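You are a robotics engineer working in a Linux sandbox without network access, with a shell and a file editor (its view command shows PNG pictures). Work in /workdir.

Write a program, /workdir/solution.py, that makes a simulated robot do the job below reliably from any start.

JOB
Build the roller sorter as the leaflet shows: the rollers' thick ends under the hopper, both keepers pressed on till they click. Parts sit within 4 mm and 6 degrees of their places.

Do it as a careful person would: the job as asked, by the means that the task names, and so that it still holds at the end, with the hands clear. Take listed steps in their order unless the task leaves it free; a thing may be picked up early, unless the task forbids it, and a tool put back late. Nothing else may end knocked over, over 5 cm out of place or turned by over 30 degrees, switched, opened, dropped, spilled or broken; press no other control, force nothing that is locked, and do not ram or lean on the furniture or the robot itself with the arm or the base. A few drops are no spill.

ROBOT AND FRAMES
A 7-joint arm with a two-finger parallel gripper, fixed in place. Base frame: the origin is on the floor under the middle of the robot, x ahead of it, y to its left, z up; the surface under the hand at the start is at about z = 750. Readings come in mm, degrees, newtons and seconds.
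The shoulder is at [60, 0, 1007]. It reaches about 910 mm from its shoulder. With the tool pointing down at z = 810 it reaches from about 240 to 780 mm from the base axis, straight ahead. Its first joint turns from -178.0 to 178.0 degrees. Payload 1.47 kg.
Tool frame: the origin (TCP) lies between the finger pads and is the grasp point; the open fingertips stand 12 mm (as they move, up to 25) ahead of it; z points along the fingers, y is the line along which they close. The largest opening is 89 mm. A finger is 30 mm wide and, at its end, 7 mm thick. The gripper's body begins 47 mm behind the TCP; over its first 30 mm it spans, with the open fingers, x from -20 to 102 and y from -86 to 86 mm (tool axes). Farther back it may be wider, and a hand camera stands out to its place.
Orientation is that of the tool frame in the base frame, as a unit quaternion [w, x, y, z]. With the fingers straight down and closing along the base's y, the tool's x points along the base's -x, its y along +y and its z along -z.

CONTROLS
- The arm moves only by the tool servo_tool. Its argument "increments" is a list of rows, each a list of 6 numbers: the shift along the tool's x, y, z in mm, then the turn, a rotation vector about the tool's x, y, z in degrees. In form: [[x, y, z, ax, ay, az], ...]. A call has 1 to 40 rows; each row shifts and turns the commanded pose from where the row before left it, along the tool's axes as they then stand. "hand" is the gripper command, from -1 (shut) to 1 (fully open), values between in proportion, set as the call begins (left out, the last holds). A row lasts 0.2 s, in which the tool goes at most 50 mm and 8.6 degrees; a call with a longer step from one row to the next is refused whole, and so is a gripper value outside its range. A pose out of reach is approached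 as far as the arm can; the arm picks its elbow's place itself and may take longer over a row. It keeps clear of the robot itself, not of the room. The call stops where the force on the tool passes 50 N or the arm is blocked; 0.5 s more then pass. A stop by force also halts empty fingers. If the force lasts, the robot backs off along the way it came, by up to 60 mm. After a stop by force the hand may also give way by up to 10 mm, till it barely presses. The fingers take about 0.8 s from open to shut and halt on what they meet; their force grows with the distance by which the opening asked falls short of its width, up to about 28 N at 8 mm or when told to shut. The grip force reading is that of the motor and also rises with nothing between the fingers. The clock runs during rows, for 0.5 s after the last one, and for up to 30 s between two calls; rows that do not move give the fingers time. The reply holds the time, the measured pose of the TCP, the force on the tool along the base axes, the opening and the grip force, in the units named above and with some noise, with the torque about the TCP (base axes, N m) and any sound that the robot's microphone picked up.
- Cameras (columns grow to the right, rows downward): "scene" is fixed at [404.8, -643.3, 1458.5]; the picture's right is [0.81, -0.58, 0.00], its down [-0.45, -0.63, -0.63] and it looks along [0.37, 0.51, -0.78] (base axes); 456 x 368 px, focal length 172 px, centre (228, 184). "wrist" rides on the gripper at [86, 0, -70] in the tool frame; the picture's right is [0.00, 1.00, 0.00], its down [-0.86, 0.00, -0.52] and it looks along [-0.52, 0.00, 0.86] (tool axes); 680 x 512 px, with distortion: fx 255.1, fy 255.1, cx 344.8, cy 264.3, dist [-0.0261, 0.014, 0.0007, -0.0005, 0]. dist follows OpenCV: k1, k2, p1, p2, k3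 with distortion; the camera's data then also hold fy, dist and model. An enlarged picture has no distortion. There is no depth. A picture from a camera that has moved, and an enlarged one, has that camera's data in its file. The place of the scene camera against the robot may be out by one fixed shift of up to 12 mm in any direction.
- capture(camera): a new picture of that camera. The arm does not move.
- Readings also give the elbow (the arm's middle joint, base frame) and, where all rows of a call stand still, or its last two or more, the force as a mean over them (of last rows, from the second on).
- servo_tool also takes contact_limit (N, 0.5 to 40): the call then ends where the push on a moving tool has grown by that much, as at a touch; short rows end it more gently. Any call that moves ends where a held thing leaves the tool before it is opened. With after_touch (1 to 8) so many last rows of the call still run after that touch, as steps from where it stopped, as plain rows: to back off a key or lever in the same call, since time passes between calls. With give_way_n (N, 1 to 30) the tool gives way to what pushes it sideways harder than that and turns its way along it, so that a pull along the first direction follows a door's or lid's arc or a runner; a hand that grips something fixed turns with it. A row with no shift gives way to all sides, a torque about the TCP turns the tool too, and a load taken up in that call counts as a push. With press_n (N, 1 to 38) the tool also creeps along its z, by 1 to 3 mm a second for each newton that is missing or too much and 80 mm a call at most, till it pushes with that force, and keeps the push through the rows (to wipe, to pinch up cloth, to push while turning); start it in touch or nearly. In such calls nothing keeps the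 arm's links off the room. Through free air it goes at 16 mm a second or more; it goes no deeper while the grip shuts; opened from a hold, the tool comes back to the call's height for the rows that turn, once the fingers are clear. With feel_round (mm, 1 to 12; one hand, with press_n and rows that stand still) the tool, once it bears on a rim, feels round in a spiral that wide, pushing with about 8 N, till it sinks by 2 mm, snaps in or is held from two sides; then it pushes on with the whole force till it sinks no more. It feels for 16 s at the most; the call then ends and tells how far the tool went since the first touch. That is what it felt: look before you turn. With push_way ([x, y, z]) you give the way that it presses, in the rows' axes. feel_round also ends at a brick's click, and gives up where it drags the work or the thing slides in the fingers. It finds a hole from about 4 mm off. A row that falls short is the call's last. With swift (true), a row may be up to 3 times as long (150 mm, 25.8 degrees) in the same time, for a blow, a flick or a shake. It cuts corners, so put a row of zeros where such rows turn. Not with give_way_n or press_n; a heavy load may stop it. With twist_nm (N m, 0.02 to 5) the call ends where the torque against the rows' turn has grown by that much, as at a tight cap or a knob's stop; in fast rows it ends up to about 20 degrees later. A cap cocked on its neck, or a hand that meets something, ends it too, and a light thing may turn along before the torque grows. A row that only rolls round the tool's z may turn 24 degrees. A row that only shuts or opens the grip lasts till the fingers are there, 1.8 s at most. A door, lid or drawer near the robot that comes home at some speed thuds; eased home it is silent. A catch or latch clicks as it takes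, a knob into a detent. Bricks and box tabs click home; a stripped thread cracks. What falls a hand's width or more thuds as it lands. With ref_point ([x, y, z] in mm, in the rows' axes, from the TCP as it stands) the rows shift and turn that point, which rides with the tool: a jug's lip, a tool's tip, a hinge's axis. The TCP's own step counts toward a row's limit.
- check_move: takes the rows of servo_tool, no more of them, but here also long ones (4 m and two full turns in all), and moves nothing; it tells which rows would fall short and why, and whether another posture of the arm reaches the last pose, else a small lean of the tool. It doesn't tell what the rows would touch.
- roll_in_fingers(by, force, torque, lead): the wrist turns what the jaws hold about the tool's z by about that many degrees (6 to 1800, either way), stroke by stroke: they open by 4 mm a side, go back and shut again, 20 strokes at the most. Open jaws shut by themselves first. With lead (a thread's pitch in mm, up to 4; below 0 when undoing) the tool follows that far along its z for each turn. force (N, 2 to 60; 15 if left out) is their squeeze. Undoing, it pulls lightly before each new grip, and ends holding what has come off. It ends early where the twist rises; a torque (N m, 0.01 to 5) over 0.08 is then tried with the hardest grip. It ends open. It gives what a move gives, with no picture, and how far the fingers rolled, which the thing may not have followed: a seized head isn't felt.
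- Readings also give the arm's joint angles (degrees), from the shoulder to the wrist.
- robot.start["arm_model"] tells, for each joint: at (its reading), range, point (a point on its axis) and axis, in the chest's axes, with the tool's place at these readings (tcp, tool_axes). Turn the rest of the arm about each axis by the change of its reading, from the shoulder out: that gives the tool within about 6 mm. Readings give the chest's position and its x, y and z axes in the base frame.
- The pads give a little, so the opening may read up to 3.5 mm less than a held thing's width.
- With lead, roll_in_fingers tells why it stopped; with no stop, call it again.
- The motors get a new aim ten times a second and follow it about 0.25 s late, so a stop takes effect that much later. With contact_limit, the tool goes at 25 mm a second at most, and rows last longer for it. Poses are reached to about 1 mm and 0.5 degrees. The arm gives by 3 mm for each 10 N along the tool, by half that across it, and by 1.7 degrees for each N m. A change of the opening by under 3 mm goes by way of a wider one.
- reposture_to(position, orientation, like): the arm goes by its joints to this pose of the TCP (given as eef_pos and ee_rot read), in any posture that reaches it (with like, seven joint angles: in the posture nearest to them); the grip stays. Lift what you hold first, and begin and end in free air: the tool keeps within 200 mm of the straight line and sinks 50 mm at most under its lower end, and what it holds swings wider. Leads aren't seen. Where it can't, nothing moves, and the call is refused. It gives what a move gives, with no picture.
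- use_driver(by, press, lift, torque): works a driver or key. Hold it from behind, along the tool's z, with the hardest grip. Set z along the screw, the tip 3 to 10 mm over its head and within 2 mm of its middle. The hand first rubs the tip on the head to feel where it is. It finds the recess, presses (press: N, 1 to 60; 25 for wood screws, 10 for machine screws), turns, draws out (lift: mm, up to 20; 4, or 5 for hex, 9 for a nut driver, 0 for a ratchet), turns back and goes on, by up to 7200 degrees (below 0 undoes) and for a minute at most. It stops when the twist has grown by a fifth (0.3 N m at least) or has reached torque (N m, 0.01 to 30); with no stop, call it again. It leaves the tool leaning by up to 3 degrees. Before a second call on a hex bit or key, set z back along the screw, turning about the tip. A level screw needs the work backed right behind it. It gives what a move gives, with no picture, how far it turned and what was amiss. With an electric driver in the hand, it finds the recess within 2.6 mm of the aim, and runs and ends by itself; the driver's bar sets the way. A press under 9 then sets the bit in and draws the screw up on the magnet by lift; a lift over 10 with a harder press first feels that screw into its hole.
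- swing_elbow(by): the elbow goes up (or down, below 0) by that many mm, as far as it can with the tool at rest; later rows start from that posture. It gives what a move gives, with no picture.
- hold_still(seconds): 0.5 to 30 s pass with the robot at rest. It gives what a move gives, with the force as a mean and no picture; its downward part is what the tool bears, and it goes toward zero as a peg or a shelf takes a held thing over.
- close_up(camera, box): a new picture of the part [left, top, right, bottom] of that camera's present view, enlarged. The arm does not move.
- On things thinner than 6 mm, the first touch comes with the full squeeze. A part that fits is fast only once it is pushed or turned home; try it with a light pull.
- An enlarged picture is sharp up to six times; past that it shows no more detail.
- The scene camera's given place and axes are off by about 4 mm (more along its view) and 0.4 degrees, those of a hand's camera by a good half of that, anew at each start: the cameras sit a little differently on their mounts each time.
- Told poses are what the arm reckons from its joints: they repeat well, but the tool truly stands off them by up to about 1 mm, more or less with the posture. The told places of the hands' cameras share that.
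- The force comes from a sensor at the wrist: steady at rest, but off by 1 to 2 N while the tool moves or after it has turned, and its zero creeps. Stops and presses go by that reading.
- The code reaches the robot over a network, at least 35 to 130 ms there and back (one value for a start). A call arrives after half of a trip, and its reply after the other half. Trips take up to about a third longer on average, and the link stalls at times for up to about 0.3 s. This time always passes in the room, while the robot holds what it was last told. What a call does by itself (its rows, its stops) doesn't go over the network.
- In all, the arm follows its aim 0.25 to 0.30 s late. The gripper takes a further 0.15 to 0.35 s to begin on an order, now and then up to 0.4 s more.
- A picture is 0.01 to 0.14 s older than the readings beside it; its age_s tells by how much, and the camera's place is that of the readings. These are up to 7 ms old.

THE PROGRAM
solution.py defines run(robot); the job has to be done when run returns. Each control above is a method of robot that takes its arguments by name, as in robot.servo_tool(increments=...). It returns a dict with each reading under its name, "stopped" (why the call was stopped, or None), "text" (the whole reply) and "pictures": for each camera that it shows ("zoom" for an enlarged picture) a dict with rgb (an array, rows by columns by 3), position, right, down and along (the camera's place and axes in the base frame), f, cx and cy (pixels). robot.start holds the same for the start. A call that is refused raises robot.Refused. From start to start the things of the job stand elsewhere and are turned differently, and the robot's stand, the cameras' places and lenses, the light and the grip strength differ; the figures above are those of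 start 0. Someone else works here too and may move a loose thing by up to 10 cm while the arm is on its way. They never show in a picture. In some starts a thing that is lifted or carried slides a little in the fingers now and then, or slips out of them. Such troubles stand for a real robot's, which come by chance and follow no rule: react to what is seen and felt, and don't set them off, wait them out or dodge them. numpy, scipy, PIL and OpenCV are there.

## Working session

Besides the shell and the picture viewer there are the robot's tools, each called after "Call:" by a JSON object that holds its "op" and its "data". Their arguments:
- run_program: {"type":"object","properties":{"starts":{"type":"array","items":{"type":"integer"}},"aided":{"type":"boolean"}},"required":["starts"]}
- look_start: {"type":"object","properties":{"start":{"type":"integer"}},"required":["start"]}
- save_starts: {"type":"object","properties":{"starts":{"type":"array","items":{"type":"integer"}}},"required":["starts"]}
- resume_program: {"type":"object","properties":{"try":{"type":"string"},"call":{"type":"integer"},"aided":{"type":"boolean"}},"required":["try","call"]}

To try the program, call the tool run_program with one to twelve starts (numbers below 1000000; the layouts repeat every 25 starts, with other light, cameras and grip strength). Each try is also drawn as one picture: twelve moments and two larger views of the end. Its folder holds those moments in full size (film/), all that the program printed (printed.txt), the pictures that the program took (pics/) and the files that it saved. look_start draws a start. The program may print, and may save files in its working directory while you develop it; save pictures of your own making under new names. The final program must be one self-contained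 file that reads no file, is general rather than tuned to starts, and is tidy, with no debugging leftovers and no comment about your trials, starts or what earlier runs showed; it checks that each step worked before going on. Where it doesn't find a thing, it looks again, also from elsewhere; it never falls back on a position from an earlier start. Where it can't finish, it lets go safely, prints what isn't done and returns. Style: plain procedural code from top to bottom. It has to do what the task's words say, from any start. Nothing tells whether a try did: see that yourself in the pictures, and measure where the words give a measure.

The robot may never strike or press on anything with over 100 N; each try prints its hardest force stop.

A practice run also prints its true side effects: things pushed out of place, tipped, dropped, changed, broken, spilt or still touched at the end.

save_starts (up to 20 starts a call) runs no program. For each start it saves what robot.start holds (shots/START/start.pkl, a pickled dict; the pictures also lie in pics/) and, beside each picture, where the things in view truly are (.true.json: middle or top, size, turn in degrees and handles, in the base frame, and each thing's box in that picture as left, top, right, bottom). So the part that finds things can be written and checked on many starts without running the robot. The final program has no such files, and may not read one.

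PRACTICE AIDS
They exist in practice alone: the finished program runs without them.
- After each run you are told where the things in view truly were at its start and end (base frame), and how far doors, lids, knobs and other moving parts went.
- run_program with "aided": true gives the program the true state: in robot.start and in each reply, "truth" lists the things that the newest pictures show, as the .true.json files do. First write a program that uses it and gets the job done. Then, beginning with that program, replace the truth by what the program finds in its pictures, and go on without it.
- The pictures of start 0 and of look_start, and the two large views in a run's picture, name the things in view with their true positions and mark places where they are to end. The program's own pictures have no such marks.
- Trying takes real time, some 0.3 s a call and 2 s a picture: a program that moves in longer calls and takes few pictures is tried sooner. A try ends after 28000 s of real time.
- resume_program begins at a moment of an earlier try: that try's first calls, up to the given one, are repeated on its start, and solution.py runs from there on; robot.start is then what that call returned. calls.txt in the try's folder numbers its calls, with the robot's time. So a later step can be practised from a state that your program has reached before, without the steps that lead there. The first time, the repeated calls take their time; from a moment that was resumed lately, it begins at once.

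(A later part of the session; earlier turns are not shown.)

```bash
cd /workdir; cat dev/p3_see.py
```

```text
# ---------------------------------------------------------------- pictures

def view_of(picture):
    """A picture without distortion, with its camera's pose and the hand that stands in it."""
    rgb = np.ascontiguousarray(picture["rgb"], np.uint8)
    focal, centre = np.array([picture["f"], picture.get("fy", picture["f"])]), np.array([picture["cx"], picture["cy"]])
    if picture.get("dist") is not None:
        lens = np.array([[focal[0], 0, centre[0]], [0, focal[1], centre[1]], [0, 0, 1]])
        rgb = cv2.undistort(rgb, lens, np.array(picture["dist"], float))
    told = pose_from_axes(picture["position"], [picture["right"], picture["down"], picture["along"]])
    image = cv2.GaussianBlur(rgb.astype(np.float32), (0, 0), 0.8)
    return {"image": image, "focal": focal, "centre": centre, "told": told, "camera": told @ STATE["mount"],
            "size": np.array(rgb.shape[1::-1]), "grain": float(np.median(slopes(image)[0])),
            "hand": {"shape": hand_body(STATE["gap"], False), "pose": STATE["tool"]}}


def take():
    """A picture of the wrist camera."""
    STATE["wide"] = view_of(STATE["robot"].capture(camera="wrist")["pictures"]["wrist"])
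    return STATE["wide"]


def take_close(points):
    """An enlarged picture that shows these points."""
    wide = dict(STATE["wide"], camera=STATE["tool"] @ inverse(STATE["wide"]["hand"]["pose"]) @ STATE["wide"]["camera"])
    pixels = np.clip(project(wide, points), 0, wide["size"])
    low, high = pixels.min(axis=0), pixels.max(axis=0)
    half = wide["size"] / 2 * np.clip(((high - low + 10) / wide["size"]).max(), 1 / 6, 0.95)
    middle = np.clip((low + high) / 2, half, wide["size"] - half)
    box = [int(round(value)) for value in np.r_[middle - half, middle + half]]
    return view_of(STATE["robot"].close_up(camera="wrist", box=box)["pictures"]["zoom"])


def slopes(image):
    """How steeply the colour changes at each pixel, and in which direction."""
    dx, dy = (cv2.Sobel(image, cv2.CV_32F, *order, scale=1 / 8) for order in [(1, 0), (0, 1)])
    xx, yy, xy = (dx * dx).sum(axis=2), (dy * dy).sum(axis=2), (dx * dy).sum(axis=2)
    return np.sqrt(xx + yy), np.arctan2(2 * xy, xx - yy) / 2


def project(view, points):
    local = (np.asarray(points) - view["camera"][:3, 3]) @ view["camera"][:3, :3]
    return local[..., :2] / np.maximum(local[..., 2:], 1.0) * view["focal"] + view["centre"]


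def rays_of(view, pixels):
    flat = (np.asarray(pixels, float) - view["centre"]) / view["focal"]
    return np.concatenate([flat, np.ones_like(flat[..., :1])], axis=-1) @ view["camera"][:3, :3].T


def at_height(view, pixels, height):
    """Where the pixels' rays come down to this height."""
    eye, rays = view["camera"][:3, 3], rays_of(view, pixels)
    return eye + rays * (height - eye[2]) / np.minimum(rays[..., 2:], -0.01)


def in_picture(view, pixels, border=3):
    return ((pixels >= border) & (pixels <= view["size"] - 1 - border)).all(axis=-1)


def sample(layer, pixels):
    """The layer's values at the nearest pixels."""
    return layer[np.clip(np.rint(pixels[..., 1]).astype(int), 0, layer.shape[0] - 1),
                 np.clip(np.rint(pixels[..., 0]).astype(int), 0, layer.shape[1] - 1)]


def hidden(points, eye, things, margin=-0.1):
    """Which of the points the things, grown by the margin, hide from the eye."""
    out = np.zeros(len(points), bool)
    for thing in things:
        shape, back = thing["shape"], inverse(thing["pose"])
        local = carry(back, points)
        rays = carry(back, eye) - local
        nearest = np.clip(((shape["middle"] - local) * rays).sum(axis=1) / (rays ** 2).sum(axis=1), 0, 1)
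        passing = np.linalg.norm(local + nearest[:, None] * rays - shape["middle"], axis=1)
        near = np.flatnonzero(passing < shape["radius"] + max(margin, 0))
        for planes in shape["planes"] if len(near) else []:
            outward = planes[:, :3] @ rays[near].T + 1e-9
            crossing = (margin - planes[:, :3] @ local[near].T - planes[:, 3:]) / outward
            enters, leaves = np.where(outward < 0, crossing, 0), np.where(outward > 0, crossing, 1)
            out[near] |= enters.max(axis=0, initial=0) < leaves.min(axis=0)
    return out


def covered(view, things, margin):
    """A mask of the pixels in which these things, grown by the margin, stand."""
    mask = np.zeros(view["size"][::-1], np.uint8)
    for thing in things:
        for corners in thing["shape"]["solids"]:
            points = carry(thing["pose"], corners)
            ahead = (points - view["camera"][:3, 3]) @ view["camera"][:3, 2]
            if ahead.min() > 10:
                outline = cv2.convexHull(np.rint(project(view, points)).astype(np.int32))
                cv2.fillConvexPoly(mask, outline, 1)
                cv2.polylines(mask, [outline], True, 1, 1 + int(2 * margin * view["focal"][0] / ahead.mean()))
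    return mask > 0


def in_front(view, things, depth, margin):
    """A mask of the pixels in which these things, grown by the margin, stand nearer than this depth."""
    columns, rows = view["size"] // 6
    pixels = (np.indices((rows, columns)).reshape(2, -1).T[:, ::-1] + 0.5) * view["size"] / [columns, rows] - 0.5
    eye = view["camera"][:3, 3]
    mask = hidden(eye + depth * rays_of(view, pixels), eye, things, margin).reshape(rows, columns)
    return cv2.resize(mask.astype(np.float32), tuple(view["size"])) > 0.3


def hand_mask(view):
    if "hand mask" not in view:
        view["hand mask"] = in_front(view, [view["hand"]], 300, 1.5)
    return view["hand mask"]


def colour_mask(view, kind):
    """The pixels that have this kind's colour. Greens and teal are told apart by the bench's own hue."""
    if "hsv" not in view:
        view["hsv"] = cv2.split(cv2.cvtColor(cv2.GaussianBlur(view["image"], (0, 0), 0.7) / 255, cv2.COLOR_RGB2HSV))
    if kind not in view:
        hue, saturation, value = view["hsv"]
        hue = hue - STATE["bench hue"] * (kind in ("bench", "green cup", "bed"))
        view[kind] = np.any([((hue - first) % 360 <= last - first) & (saturation >= least) & (saturation <= most)
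                             & (value >= darkest) for first, last, least, most, darkest in COLOURS[kind]], axis=0)
    return view[kind]


def learn_bench_hue(view):
    hue, saturation, _ = cv2.cvtColor(view["image"] / 255, cv2.COLOR_RGB2HSV).transpose(2, 0, 1)
    STATE["bench hue"] = float(np.median(hue[(saturation > 0.35) & (abs(hue - 160) < 35)]))


COLOURS = {     # ranges of hue from and to, saturation from and to, least brightness
    "bench": [(-25, 22, 0.2, 1, 0.06)], "bed": [(13, 48, 0.35, 1, 0.2)], "green cup": [(-60, -13, 0.4, 1, 0.12)],
    "red cup": [(-20, 15, 0.5, 1, 0.12)], "yellow cup": [(30, 62, 0.5, 1, 0.25)], "bearing": [(15, 62, 0.4, 1, 0.14)],
    "keeper": [(14, 48, 0.4, 1, 0.6), (14, 30, 0.5, 1, 0.15)], "rest": [(18, 55, 0.25, 0.8, 0.25)],
    "hopper": [(200, 245, 0.45, 1, 0.12)], "frame": [(0, 360, 0, 0.3, 0.36)], "roller": [(0, 360, 0, 0.3, 0.33)]}


# ---------------------------------------------------------------- fitting shapes to pictures

def new_thing(kind, frame):
    return {"kind": kind, "shape": SHAPES[kind], "pose": frame}


def middle_of(thing):
    return carry(thing["pose"], thing["shape"]["middle"])


def corners_of(thing):
    return carry(thing["pose"], thing["shape"]["corners"])


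def around(thing, margin):
    """Points that enclose the thing with about this margin."""
    return middle_of(thing) + (corners_of(thing) - middle_of(thing)) * (1 + margin / thing["shape"]["radius"])


def others(*things):
    return [other for other in THINGS if not any(other is thing for thing in things)]


def shown_edges(thing, eye, blockers):
    """The thing's edge points that show toward the eye, with their directions and weights (less where they crowd)."""
    shape, frame = thing["shape"], thing["pose"]
    to_eye = carry(inverse(frame), eye) - shape["edges"]
    one, two = ((faces * to_eye).sum(axis=1) > 0 for faces in (shape["one"], shape["two"]))
    shown = np.flatnonzero(np.where(shape["rounded"], one != two, one | two))
    lifted = carry(frame, shape["edges"][shown] + 2.0 * Z * shape["on_loop"][shown, None])
    shown = shown[~hidden(lifted, eye, [thing] + blockers)]
    rays, share = to_eye[shown], shape["share"][shown]
    rays = rays / np.linalg.norm(rays, axis=1)[:, None] * norm(to_eye.mean(axis=0))
    pairs = cKDTree(rays).query_pairs(0.5 * shape["pitch"], output_type="ndarray")
    crowd = share + np.bincount(pairs.ravel(), share[pairs[:, ::-1].ravel()], len(share))
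    return carry(frame, shape["edges"][shown]), shape["along"][shown] @ frame[:3, :3].T, share / np.maximum(crowd, 1)


def seen_edges(view, group, blockers):
    """The edge points of a group of things that the picture should show."""
    eye = view["camera"][:3, 3]
    edges = [shown_edges(thing, eye, blockers + [one for one in group if one is not thing]) for thing in group]
    points, along, share = (np.concatenate(column) for column in zip(*edges))
    seen = in_picture(view, project(view, points)) & ~hidden(points, eye, [view["hand"]], 1.8)
    return points[seen], along[seen], share[seen]


def upper_faces(thing, eye):
    """Points on the faces that show the thing's own colour to the eye; from above, metal sides mirror the bench."""
    points, normals = carry(thing["pose"], thing["shape"]["skin"]), thing["shape"]["normals"] @ thing["pose"][:3, :3].T
    plastic = thing["kind"].split()[-1] in ("cup", "keeper", "hopper")
    least = -0.3 if plastic or eye[2] < points[:, 2].max() + 10 else 0.6
    return points[(normals[:, 2] > least) & (((eye - points) * normals).sum(axis=1) > 0)]


def edge_offsets(view, points, along, window):
    """For each edge point: its normal in the picture, the way to the best edge along it, and how sure that is."""
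    pixels = project(view, points)
    tangents = project(view, points + 0.1 * along) - pixels
    tangents /= np.linalg.norm(tangents, axis=1)[:, None] + 1e-12
    normals = tangents[:, ::-1] * [-1, 1]
    steps = np.arange(-np.ceil(window) - 1.5, np.ceil(window) + 1.6, 0.5)
    profile = 0
    for aside in (-2, 0, 2):
        spots = (pixels[:, None] + steps[:, None] * normals[:, None] + aside * tangents[:, None]).astype(np.float32)
        profile = profile + cv2.remap(view["image"], spots, None, cv2.INTER_LINEAR, borderMode=cv2.BORDER_REPLICATE)
    slope, steps = np.linalg.norm(profile[:, 2:] - profile[:, :-2], axis=2) / 3, steps[2:-2]
    before, here, after = slope[:, :-2], slope[:, 1:-1], slope[:, 2:]
    merit = ((here > before) & (here >= after)) * np.sqrt(here) * np.exp(-(steps / window) ** 2)
    best = np.arange(len(points)), merit.argmax(axis=1)
    bend = np.minimum(before[best] - 2 * here[best] + after[best], -1e-6)
    offsets = steps[best[1]] + np.clip(0.25 * (before[best] - after[best]) / bend, -0.5, 0.5)
    return normals, offsets, (merit[best] > 0) * np.clip(here[best] / (1.5 * view["grain"] + 0.5) - 0.7, 0, 1)


def fit(view, group, blockers, slack, start=3.0, axes=None):
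    """Moves a rigid group of things till its edges lie on the picture's; gives the share of them that does.

    slack: how far it may be off in the six freedoms of axes (upright ones through its middle if left out).
    start: how far, in mm, an edge is first sought.
    """
    axes = pose(middle_of(group[0])) if axes is None else axes
    eye, turn = view["camera"][:3, 3], view["camera"][:3, :3]
    scale = view["focal"][0] / max((middle_of(group[0]) - eye) @ turn[:, 2], 60.0)
    last = np.clip(0.3 * scale, 1.5, 2.5)
    total = np.zeros(6)
    for number, window in enumerate(np.geomspace(max(start * scale, last), last, 7)):
        if number % 3 == 0:
            points, along, share = seen_edges(view, group, blockers)
        if len(points) < 12:
            return 0.0
        normals, offsets, sure = edge_offsets(view, points, along, window)
        local = (points - eye) @ turn
        across = np.c_[normals, -(normals * local[:, :2]).sum(axis=1) / local[:, 2]] @ turn.T @ axes[:3, :3]
        rows = np.c_[across, np.radians(np.cross(carry(inverse(axes), points), across))]
        pixel = local[:, 2] / view["focal"][0]
        weights = share * sure / (1 + (2.5 * offsets / window) ** 2) / (0.1 + 0.15 * window * pixel) ** 2
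        weights *= 60 / max(share.sum(), 60)
        prior = 1 / np.asarray(slack, float) ** 2
        pull = rows.T @ (weights * offsets * pixel) - prior * total
        step = np.linalg.solve(rows.T * weights @ rows + np.diag(prior), pull)
        total += step
        change = axes @ pose(step[:3], step[3:]) @ inverse(axes)
        points, along = carry(change, points), along @ change[:3, :3].T
        for thing in group:
            thing["pose"] = change @ thing["pose"]
    window = np.clip(0.8 * scale, 1.5, 4.0)
    _, offsets, sure = edge_offsets(view, points, along, window)
    return float(share @ (sure * np.clip(2 - 2 * abs(offsets) / window, 0, 1)) / share.sum())


def colour_cover(view, thing, blockers):
    """The share of the thing's upper faces that has its colour, and the share of them that is in sight."""
    eye = view["camera"][:3, 3]
    upper = upper_faces(thing, eye)
    upper = upper[~hidden(upper, eye, [thing])]
    pixels = project(view, upper)
    pixels = pixels[in_picture(view, pixels) & ~hidden(upper, eye, blockers + [view["hand"]])]
    if len(pixels) < 8:
        return 0.0, 0.0
    return float(sample(grown(colour_mask(view, thing["kind"]), 1), pixels).mean()), len(pixels) / len(upper)


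def grown(mask, by):
    return cv2.dilate(mask.astype(np.uint8), cv2.getStructuringElement(cv2.MORPH_ELLIPSE, (2 * by + 1,) * 2)) > 0


def cues(view, kind, near, reach, blockers):
    """For a rough search near a point: a small cut-out view, its edges by direction, colour and open pixels."""
    radius = SHAPES[kind]["radius"]
    corners = project(view, near + (radius + reach) * grid((-1, 1), (-1, 1), (-1, 1)))
    low = np.clip(corners.min(axis=0), 0, view["size"] - 40).astype(int)
    high = np.clip(corners.max(axis=0), low + 40, view["size"]).astype(int)
    across = view["focal"][0] * radius / norm(near - view["camera"][:3, 3])
    size = np.rint((high - low) * np.clip(max(60, 0.8 * radius) / across, 0.2, 1)).astype(int)
    shrink = size / (high - low)
    small = {"camera": view["camera"], "size": size, "focal": view["focal"] * shrink,
             "centre": (view["centre"] - low + 0.5) * shrink - 0.5}
    depth = (near - view["camera"][:3, 3]) @ view["camera"][:3, 2]
    alike = [thing for thing in blockers if thing["kind"] == kind and "seat" not in thing]
    taken = hand_mask(view) | in_front(view, blockers, depth - min(radius / 3, 15), 0) | covered(view, alike, 0)
    image, colour, taken = (
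        cv2.resize(layer[low[1]:high[1], low[0]:high[0]].astype(np.float32), tuple(size), interpolation=cv2.INTER_AREA)
        for layer in (view["image"], colour_mask(view, kind), taken))
    steep, angle = slopes(image)
    strong = np.clip((steep - np.median(steep)) / (2 * np.median(steep) + 4), 0, 1)
    strong *= (steep / (cv2.dilate(steep, np.ones((3, 3))) + 1e-6)) ** 2
    edges = np.dstack([strong * np.exp(2.5 * (np.cos(2 * angle - k * np.pi / 4) - 1)) for k in range(8)])
    free = 1 - taken
    free[[0, -1]] = free[:, [0, -1]] = 0
    return small, edges, colour, free


def rough_scores(small, edges, colour, free, thing, changes, seed):
    """How well the thing agrees with the edges and the colour after each of many changes of pose."""
    eye, dice = small["camera"][:3, 3], np.random.default_rng(seed)
    points, along, share = shown_edges(thing, eye, [])
    few = dice.permutation(len(points))[:140]
    spots = np.vstack([points[few], (points + along)[few], dice.permutation(upper_faces(thing, eye))[:60]])
    to_camera = (inverse(small["camera"]) @ changes)[:, :3].transpose(1, 0, 2).reshape(-1, 4)
    x, y, z = (to_camera @ np.c_[spots, np.ones(len(spots))].T).astype(np.float32).reshape(3, len(changes), -1)
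    columns, rows = (part / np.maximum(z, 1) * float(small["focal"][k]) + float(small["centre"][k] + 0.5)
                     for k, part in enumerate((x, y)))
    width, height = small["size"]
    cells = np.clip(rows, 0, height - 1).astype(int) * width + np.clip(columns, 0, width - 1).astype(int)
    counted, count = free.take(cells), len(few)
    across, down = (part[:, count:2 * count] - part[:, :count] for part in (columns, rows))
    direction = (np.arctan2(across, -down) * (8 / np.pi) + 8.5).astype(int) & 7
    on_edges = (counted[:, :count] * edges.take(8 * cells[:, :count] + direction)) @ share[few]
    on_edges /= 0.7 * counted[:, :count] @ share[few] + 0.3 * share[few].sum() + 1e-6
    on_colour = (counted * colour.take(cells))[:, 2 * count:].sum(axis=1) / (counted[:, 2 * count:].sum(axis=1) + 2)
    return (0.05 + on_edges) * (0.1 + on_colour)


def scatter(spread, count, dice):
    """Random changes of pose within the spread, after a first one that changes nothing."""
    draws = np.vstack([np.zeros(6), dice.uniform(-1, 1, (count - 1, 6)) * spread])
    changes = np.tile(np.eye(4), (count, 1, 1))
    changes[:, :3, :3], changes[:, :3, 3] = Rotation.from_rotvec(np.radians(draws[:, 3:])).as_matrix(), draws[:, :3]
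    return changes


def anneal(hints, kind, guesses, spread, axes, rounds, keep=4):
    """Scatters poses ever more finely round each guess, dropping the worse guesses; gives the rest, best first."""
    small, edges, colour, free = hints
    shape, dice, spread = SHAPES[kind], np.random.default_rng(0), np.array(spread, float)
    scale = small["focal"][0] / norm(carry(guesses[0], shape["middle"]) - small["camera"][:3, 3])

    def applied(changes, guess):
        about = pose(carry(guess, shape["middle"])) if axes is None else axes
        return about @ changes @ inverse(about)

    if len(guesses) < 4:
        guesses = [change @ guess for guess in guesses
                   for change in applied(scatter(spread, 12 // len(guesses), dice), guess)]
        spread = spread * 0.5
    for number in range(rounds):
        blur = np.clip(0.1 * scale * max(spread[:3].max(), np.radians(spread[3:].max()) * shape["radius"]), 0.8, 4)
        soft = cv2.GaussianBlur(cv2.dilate(edges, np.ones((2 * int(blur * 0.7) + 1,) * 2)), (0, 0), blur * 0.7)
        changes, rated = scatter(spread, 250, dice), []
        for guess in guesses:
            tried = applied(changes, guess)
            scores = rough_scores(small, soft, colour, free, new_thing(kind, guess), tried, number)
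            rated.append((scores.max(), tried[scores.argmax()] @ guess))
        rated.sort(key=lambda entry: -entry[0])
        guesses, spread = [frame for _, frame in rated[:max(keep, len(rated) * 2 // 3)]], spread * 0.55
    return guesses[:keep]


def look_alikes(kind, frame):
    """Poses that show nearly the same edges: turned by quarters, and long things shifted lengthwise."""
    middle = carry(frame, SHAPES[kind]["middle"])
    shifts = span(100, 10) if kind == "roller" else [0]
    turns = {"roller": (0, 180), "bed": (0, 180), "hopper": (0, 90, 180, 270)}.get(kind, (0, 90))
    return [moved(frame, shift * frame[:3, 0], turn * Z, middle) for turn in turns for shift in shifts]


def match_of(view, thing, blockers, slack, start, axes=None):
    """Fits the thing, and rates from 0 to 1 how well its edges and its colour then agree with the picture."""
    support = fit(view, [thing], blockers, slack, start, axes)
    return support * min(1.0, colour_cover(view, thing, blockers)[0] / 0.75)


def spill_of(view, thing):
    """The share of a narrow band round the thing that still has its colour."""
    band = covered(view, [thing], 4.0) & ~covered(view, [thing], 0.8) & ~hand_mask(view)
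    return colour_mask(view, thing["kind"])[band].sum() / (band.sum() + 1)


def search(view, kind, guesses, spread, blockers, slack, axes=None):
    """Seeks a thing round each guessed pose; gives the best one and its match.

    spread: how far it may be off in the six freedoms of axes (upright ones through its middle if left out).
    """
    near = carry(guesses[0], SHAPES[kind]["middle"])
    hints = cues(view, kind, near, 1.5 * max(spread[:3]), blockers)
    pixel = norm(near - view["camera"][:3, 3]) / hints[0]["focal"][0]
    poses = anneal(hints, kind, guesses, spread, axes, 6)
    if axes is None:
        turn = np.degrees(5 * pixel / SHAPES[kind]["radius"])
        alikes = [alike for frame in poses[:2] for alike in look_alikes(kind, frame)]
        poses = poses[:2] + anneal(hints, kind, alikes, [5 * pixel, 5 * pixel, 0, 0, 0, turn], None, 4)
    things = [new_thing(kind, frame) for frame in poses + [guesses[0]]]
    matches = [match_of(view, thing, blockers, slack, 2 * pixel, axes) for thing in things]
    best = int(np.argmax([match - spill_of(view, thing) for thing, match in zip(things, matches)]))
    return things[best], matches[best]


ON_BENCH = (10, 10, 0.3, 0.05, 0.05, 10)
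```

```bash
cd /workdir; cat dev/p4_find.py
```

```text
# ---------------------------------------------------------------- finding things

def of_kind(kind):
    return [thing for thing in THINGS if thing["kind"] == kind]


def bed_pose():
    return of_kind("bed")[0]["pose"]


def built():
    """The bed with all that is built in."""
    return of_kind("bed") + [thing for thing in THINGS if "seat" in thing]


def forget(thing):
    THINGS[:] = others(thing)


def missing():
    return [kind for kind, count in COUNTS.items() if len(of_kind(kind)) < count]


def resting_poses(kind, fallen):
    """How a thing of this kind stands on the bench, and how it may lie there after a fall."""
    if kind == "roller":
        return [pose(Z * (STATE["bench"] + 24))] + ([pose(Z * (STATE["bench"] + 15.5), 1.8 * Y)] if fallen else [])
    poses = [pose()] + [pose(turn=turn) for turn in TOPPLED.get(kind.split()[-1], []) if fallen]
    return [raised(frame, STATE["bench"] - carry(frame, SHAPES[kind]["corners"])[:, 2].min()) for frame in poses]


def on_both_sides(rests):
    """These resting poses; and for those in which the thing lies on its side, also on its opposite side."""
    return rests + [rest @ pose(turn=180 * Z) for rest in rests if abs(rest[2, 2]) < 0.1]


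def levelled(thing):
    """The resting pose that is nearest to the thing's pose."""
    frame = thing["pose"]
    rest = min(on_both_sides(resting_poses(thing["kind"], True)),
               key=lambda rest: abs(rest[2, 3] - frame[2, 3]) + 100 * norm(rest[2, :3] - frame[2, :3]))
    x, y, _ = (frame[:3, :3] @ rest[:3, :3].T)[:, 0]
    return moved(rest, frame[:3, 3] * [1, 1, 0], np.degrees(np.arctan2(y, x)) * Z)


def blobs(view, kind, things):
    """The middle pixels of patches of this kind's colour on the bench, other than the things; largest first."""
    known = covered(view, things, 4.0) | hand_mask(view)
    mask = cv2.morphologyEx((colour_mask(view, kind) & ~known).astype(np.uint8), cv2.MORPH_OPEN, np.ones((3, 3)))
    count, labels = cv2.connectedComponents(grown(mask, 3).astype(np.uint8))
    plain = colour_mask(view, "bench") | covered(view, THINGS, 4.0) | known
    radius, found = SHAPES[kind]["radius"], []
    for label in range(1, count):
        pixels = np.argwhere((labels == label) & (mask > 0))[:, ::-1]
        middle = pixels.mean(axis=0)
        place = at_height(view, middle, STATE["bench"] + 20)
        pixel = (place - view["camera"][:3, 3]) @ view["camera"][:3, 2] / view["focal"][0]
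        area = len(pixels) * pixel ** 2
        round_it = project(view, place + grid(span(1.5 * radius + 20, 8), span(1.5 * radius + 20, 8), [0]))
        steep = view["camera"][2, 3] - place[2] > 0.9 * norm((place - view["camera"][:3, 3])[:2])
        on_bench = 200 < norm(place[:2]) < 1050 and sample(plain, round_it).mean() > 0.3
        if steep and on_bench and 0.1 < area / radius ** 2 < 5:
            found.append((area, middle))
    return [middle for _, middle in sorted(found, key=lambda entry: -entry[0])]


def search_at(view, kind, pixel, spread, rests, blockers):
    """Seeks a thing whose middle shows about at this pixel, in each resting pose and turned all round."""
    results = []
    for frame in rests:
        middle = carry(frame, SHAPES[kind]["middle"])
        shift = (at_height(view, pixel, middle[2] + 0.5 * (middle[2] - STATE["bench"])) - middle) * [1, 1, 0]
        whole = kind in ("bed", "hopper", "roller") or abs(frame[2, 2]) < 0.9
        guesses = [moved(frame, shift, Z * turn, middle) for turn in range(0, 360 if whole else 180, 30)]
        results.append(search(view, kind, guesses, [spread, spread, 0, 0, 0, 20], blockers, ROUGHLY_ON_BENCH))
    return results


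def best_of(view, results, blockers):
    """The likeliest of these things: a match counts for more the more edges it rests on, and if it is upright."""
    def evidence(result):
        thing, match = result
        shown = seen_edges(view, [thing], blockers)[2].sum()
        return (match - spill_of(view, thing) - 0.45 + 0.05 * (thing["pose"][2, 2] > 0.9)) * shown

    return max([result for result in results if result[1] > SURE] or results, key=evidence)


def overlaps(thing, things):
    """Whether a good part of the thing would lie inside the others."""
    points = carry(thing["pose"], thing["shape"]["skin"] - 3 * thing["shape"]["normals"])
    return any((depth_in(other, points) < 0).mean() > 0.1 for other in things)


def depth_in(thing, points):
    """How far each point lies outside the thing, at the least."""
    local = carry(inverse(thing["pose"]), points)
    return np.min([depth_outside(planes, local) for planes in thing["shape"]["planes"]], axis=0)


def discover(view, fallen):
    """Seeks the things that are still missing in this picture, and checks each one in an enlarged picture."""
    for kind in missing():
        radius, rests, tried = SHAPES[kind]["radius"], resting_poses(kind, fallen), []
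        while kind in missing() and len(tried) < 8:
            fresh = [pixel for pixel in blobs(view, kind, THINGS) if all(norm(pixel - old) > 3 for old in tried)]
            if not fresh:
                break
            tried.append(fresh[0])
            rough, match = max(search_at(view, kind, fresh[0], 0.6 * radius, rests, THINGS), key=lambda found: found[1])
            if match < 0.35 or colour_cover(view, rough, THINGS)[1] < 0.6:
                continue
            close = take_close(around(rough, 0.3 * radius))
            results = [search(close, kind, [rough["pose"]], [8, 8, 0, 0, 0, 10], THINGS, ROUGHLY_ON_BENCH)]
            if radius < 100:
                results += search_at(close, kind, project(close, middle_of(rough)), 8, rests, THINGS)
            thing, match = best_of(close, results, THINGS)
            if fallen and match > SURE - 0.15 * (radius < 100):
                thing, match = or_askew(close, thing, match, THINGS)
            note("found", kind, match, spill_of(close, thing), thing, close)
            if match - 0.7 * spill_of(close, thing) > SURE and not overlaps(thing, THINGS):
                THINGS.append(dict(thing, view=close))
                STATE["clutter"] = STATE["clutter"][depth_in(thing, STATE["clutter"]) > 25]


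def search_askew(view, kind, place, blockers):
    """Seeks a thing in any pose, with its middle about on the line of sight to this place."""
    middle, radius, eye = SHAPES[kind]["middle"], SHAPES[kind]["radius"], view["camera"][:3, 3]
    right, ahead = view["camera"][:3, 0], (place - eye) / norm(place - eye)
    axes = pose_from_axes(place, [right, np.cross(ahead, right), ahead])
    guesses = [pose(place, turn) @ pose(-middle) for turn in Rotation.random(150, 0).as_rotvec(degrees=True)]
    spread = np.array([radius / 4, radius / 4, 40, 20, 20, 20])
    results = [search(view, kind, [frame], 0.4 * spread, blockers, ASKEW, axes)
               for frame in anneal(cues(view, kind, place, 25, blockers), kind, guesses, spread, axes, 6, 8)]
    best, match = best_of(view, results, blockers)
    if match > SURE - 0.1:
        if kind == "roller":
            alikes, spread = look_alikes(kind, best["pose"]), [6, 6, 15, 4, 4, 4]
        else:
            quarters = Rotation.create_group("O").as_rotvec(degrees=True)
            alikes = [best["pose"] @ pose(middle, turn) @ pose(-middle) for turn in quarters]
            spread = [6, 6, 15, 20, 20, 20]
        results += [search(view, kind, [frame], spread, blockers, ASKEW, moved(axes, carry(frame, middle) - place))
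                    for frame in alikes]
    best, match = best_of(view, results, blockers)
    if kind == "roller":    # its roll doesn't show: take its y to be level, as its grips do
        along, across = best["pose"][:3, 0], np.cross(Z, best["pose"][:3, 0])
        best["pose"] = pose_from_axes(best["pose"][:3, 3], [along, across, np.cross(along, across)])
    return best, match


def askew_at(view, kind, pixel, blockers):
    """Seeks a thing that shows at this pixel in any pose, low on the bench or up on the sorter.

    It is taken to rest on the bench after all if that matches about as well.
    """
    thing, match = best_of(view, [search_askew(view, kind, at_height(view, pixel, STATE["bench"] + height), blockers)
                                  for height in (25, 80)], blockers)
    middle = middle_of(new_thing(kind, levelled(thing)))
    shift = at_height(view, project(view, middle_of(thing)), middle[2]) - middle
    resting, rest_match = search(view, kind, [moved(levelled(thing), shift)], [4, 4, 0, 0, 0, 5], blockers, ON_BENCH)
    return (resting, rest_match) if rest_match > match - 0.03 else (thing, match)


def or_askew(view, thing, match, blockers):
    """The thing as it was found; or, if that is a poor match, as it lies askew, if that is a clearly better one."""
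    if match - spill_of(view, thing) < 0.75:
        rival, rival_match = askew_at(view, thing["kind"], project(view, middle_of(thing)), blockers)
        note("rival", match, spill_of(view, thing), rival_match, spill_of(view, rival), rival, view)
        if rival_match - spill_of(view, rival) > match - spill_of(view, thing) + 0.1 and above_bench(rival):
            return rival, rival_match
    return thing, match


def above_bench(thing):
    return corners_of(thing)[:, 2].min() > STATE["bench"] - 8


def forget_gone(view):
    """Forgets the loose things whose places are in plain sight and don't show their colour."""
    for thing in others(*built()):
        cover, in_sight = colour_cover(view, thing, others(thing))
        if in_sight > 0.6 and cover < 0.25 and norm((middle_of(thing) - view["camera"][:3, 3])[:2]) < 300:
            note("GONE", cover, in_sight, thing, view)
            forget(thing)


def discover_askew(view, kind):
    """Seeks a thing that may have fallen on others, where it can lie in any pose."""
    hue = next((kinds for kinds in LIKE_COLOURS if kind in kinds), [kind])
    for pixel in blobs(view, kind, [thing for thing in THINGS if thing["kind"] in hue])[:4]:
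        if kind in missing():
            place = at_height(view, pixel, STATE["bench"] + 40)
            close = take_close(place + (SHAPES[kind]["radius"] + 8) * grid((-1, 1), (-1, 1), (-1, 1)))
            thing, match = askew_at(close, kind, project(close, place), THINGS)
            if match > SURE and not in_picture(close, project(close, corners_of(thing))).all():
                close = take_close(around(thing, 0.5 * thing["shape"]["radius"]))
                thing, match = askew_at(close, kind, project(close, middle_of(thing)), THINGS)
            note("ASKEW", kind, match, spill_of(close, thing), thing, close)
            if match - 0.7 * spill_of(close, thing) > SURE + 0.1 and above_bench(thing):
                THINGS.append(thing)


def paper_mask(view):
    """The pixels of large white sheets, with what is printed on them."""
    _, saturation, value = view["hsv"]
    white = (saturation < 0.25) & (value > 0.5) & ~covered(view, THINGS, 5.0) & ~hand_mask(view)
    white = cv2.morphologyEx(white.astype(np.uint8), cv2.MORPH_OPEN, np.ones((5, 5)))
    sheets = np.zeros_like(white)
    for outline in cv2.findContours(grown(white, 2).astype(np.uint8), cv2.RETR_EXTERNAL, cv2.CHAIN_APPROX_SIMPLE)[0]:
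        if cv2.contourArea(outline) > 0.003 * white.size:
            cv2.fillConvexPoly(sheets, cv2.convexHull(outline), 1)
    return sheets > 0


def carve(views, masks, height, lean):
    """Columns of points on the bench that fall in the masks from every view; and the feet that are seen bare."""
    levels = np.arange(6, height, 12)
    points = grid(np.arange(120, 1100, 10), span(750, 10), levels)
    points += np.outer(points[:, 2], lean * X) + STATE["bench"] * Z
    filled, empty = np.zeros(len(points), bool), np.zeros(len(points), bool)
    for view, mask in zip(views, masks):
        pixels = project(view, points)
        seen = in_picture(view, pixels, 8) & ~sample(covered(view, THINGS, 6.0) | grown(hand_mask(view), 4), pixels)
        filled |= seen & sample(mask, pixels)
        empty |= seen & ~sample(mask, pixels)
    standing = np.cumprod((filled & ~empty).reshape(-1, len(levels)), axis=1).ravel() > 0
    return points[standing], points[::len(levels)][empty[::len(levels)]]


def map_clutter(views):
    """Maps what else stands about: strange things up to a hand's height, and tall leaflets that lean away."""
    strange = [cv2.medianBlur(colour_mask(view, "bench").astype(np.uint8), 5) == 0 for view in views]
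    low, STATE["bare"] = carve(views, strange, 60, 0.0)
    STATE["clutter"] = np.vstack([low, carve(views, [paper_mask(view) for view in views], 280, 0.33)[0]])


def calibrate(sightings):
    """Finds how the camera really sits on the hand, from the bed as it showed in several views, if they agree."""
    bed = of_kind("bed")[0]
    corners = bed["shape"]["corners"]

    def misfit(values):
        mount, placed = pose(values[:3], values[3:6]), moved(bed["pose"], values[6:9], values[9:])
        gaps = [carry(told @ mount @ seen, corners) - carry(placed, corners) for told, seen in sightings]
        return np.r_[np.ravel(gaps) / 2.5, values[:3] / 3, values[3:6] / 0.3,
                     (placed[2, 3] - BENCH_HEIGHT) / 2.0, placed[2, :2] / 0.002]

    values = least_squares(misfit, np.zeros(12), loss="soft_l1").x
    note("mount", values[:6], np.abs(misfit(values)[:-9]).mean() * 2.5)
    if abs(misfit(values)[:-9]).mean() > 1.2:
        return False
    STATE["mount"], bed["pose"] = pose(values[:3], values[3:6]), moved(bed["pose"], values[6:9], values[9:])
    STATE["bench"] = bed["pose"][2, 3]
    return True


COUNTS = {"bed": 1, "roller": 2, "rest": 1, "red cup": 1, "green cup": 1, "yellow cup": 1, "hopper": 1,
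          "keeper": 2, "frame": 2, "bearing": 4}
TOPPLED = {"cup": [90 * X, 90 * Y, 180 * X], "frame": [90 * X, 90 * Y], "bearing": [90 * X, 90 * Y, 180 * X],
           "keeper": [90 * Y, 180 * Y], "hopper": [66.5 * Y, -66.5 * Y, 66.5 * X, 180 * X]}
LIKE_COLOURS = [("yellow cup", "bearing", "keeper", "rest"), ("frame", "roller")]
BENCH_HEIGHT = 750.0
SURE = 0.55                                     # a match above this is the thing itself
ROUGHLY_ON_BENCH = (10, 10, 1.0, 0.2, 0.2, 10)
ASKEW = (10, 10, 10, 10, 10, 10)
```

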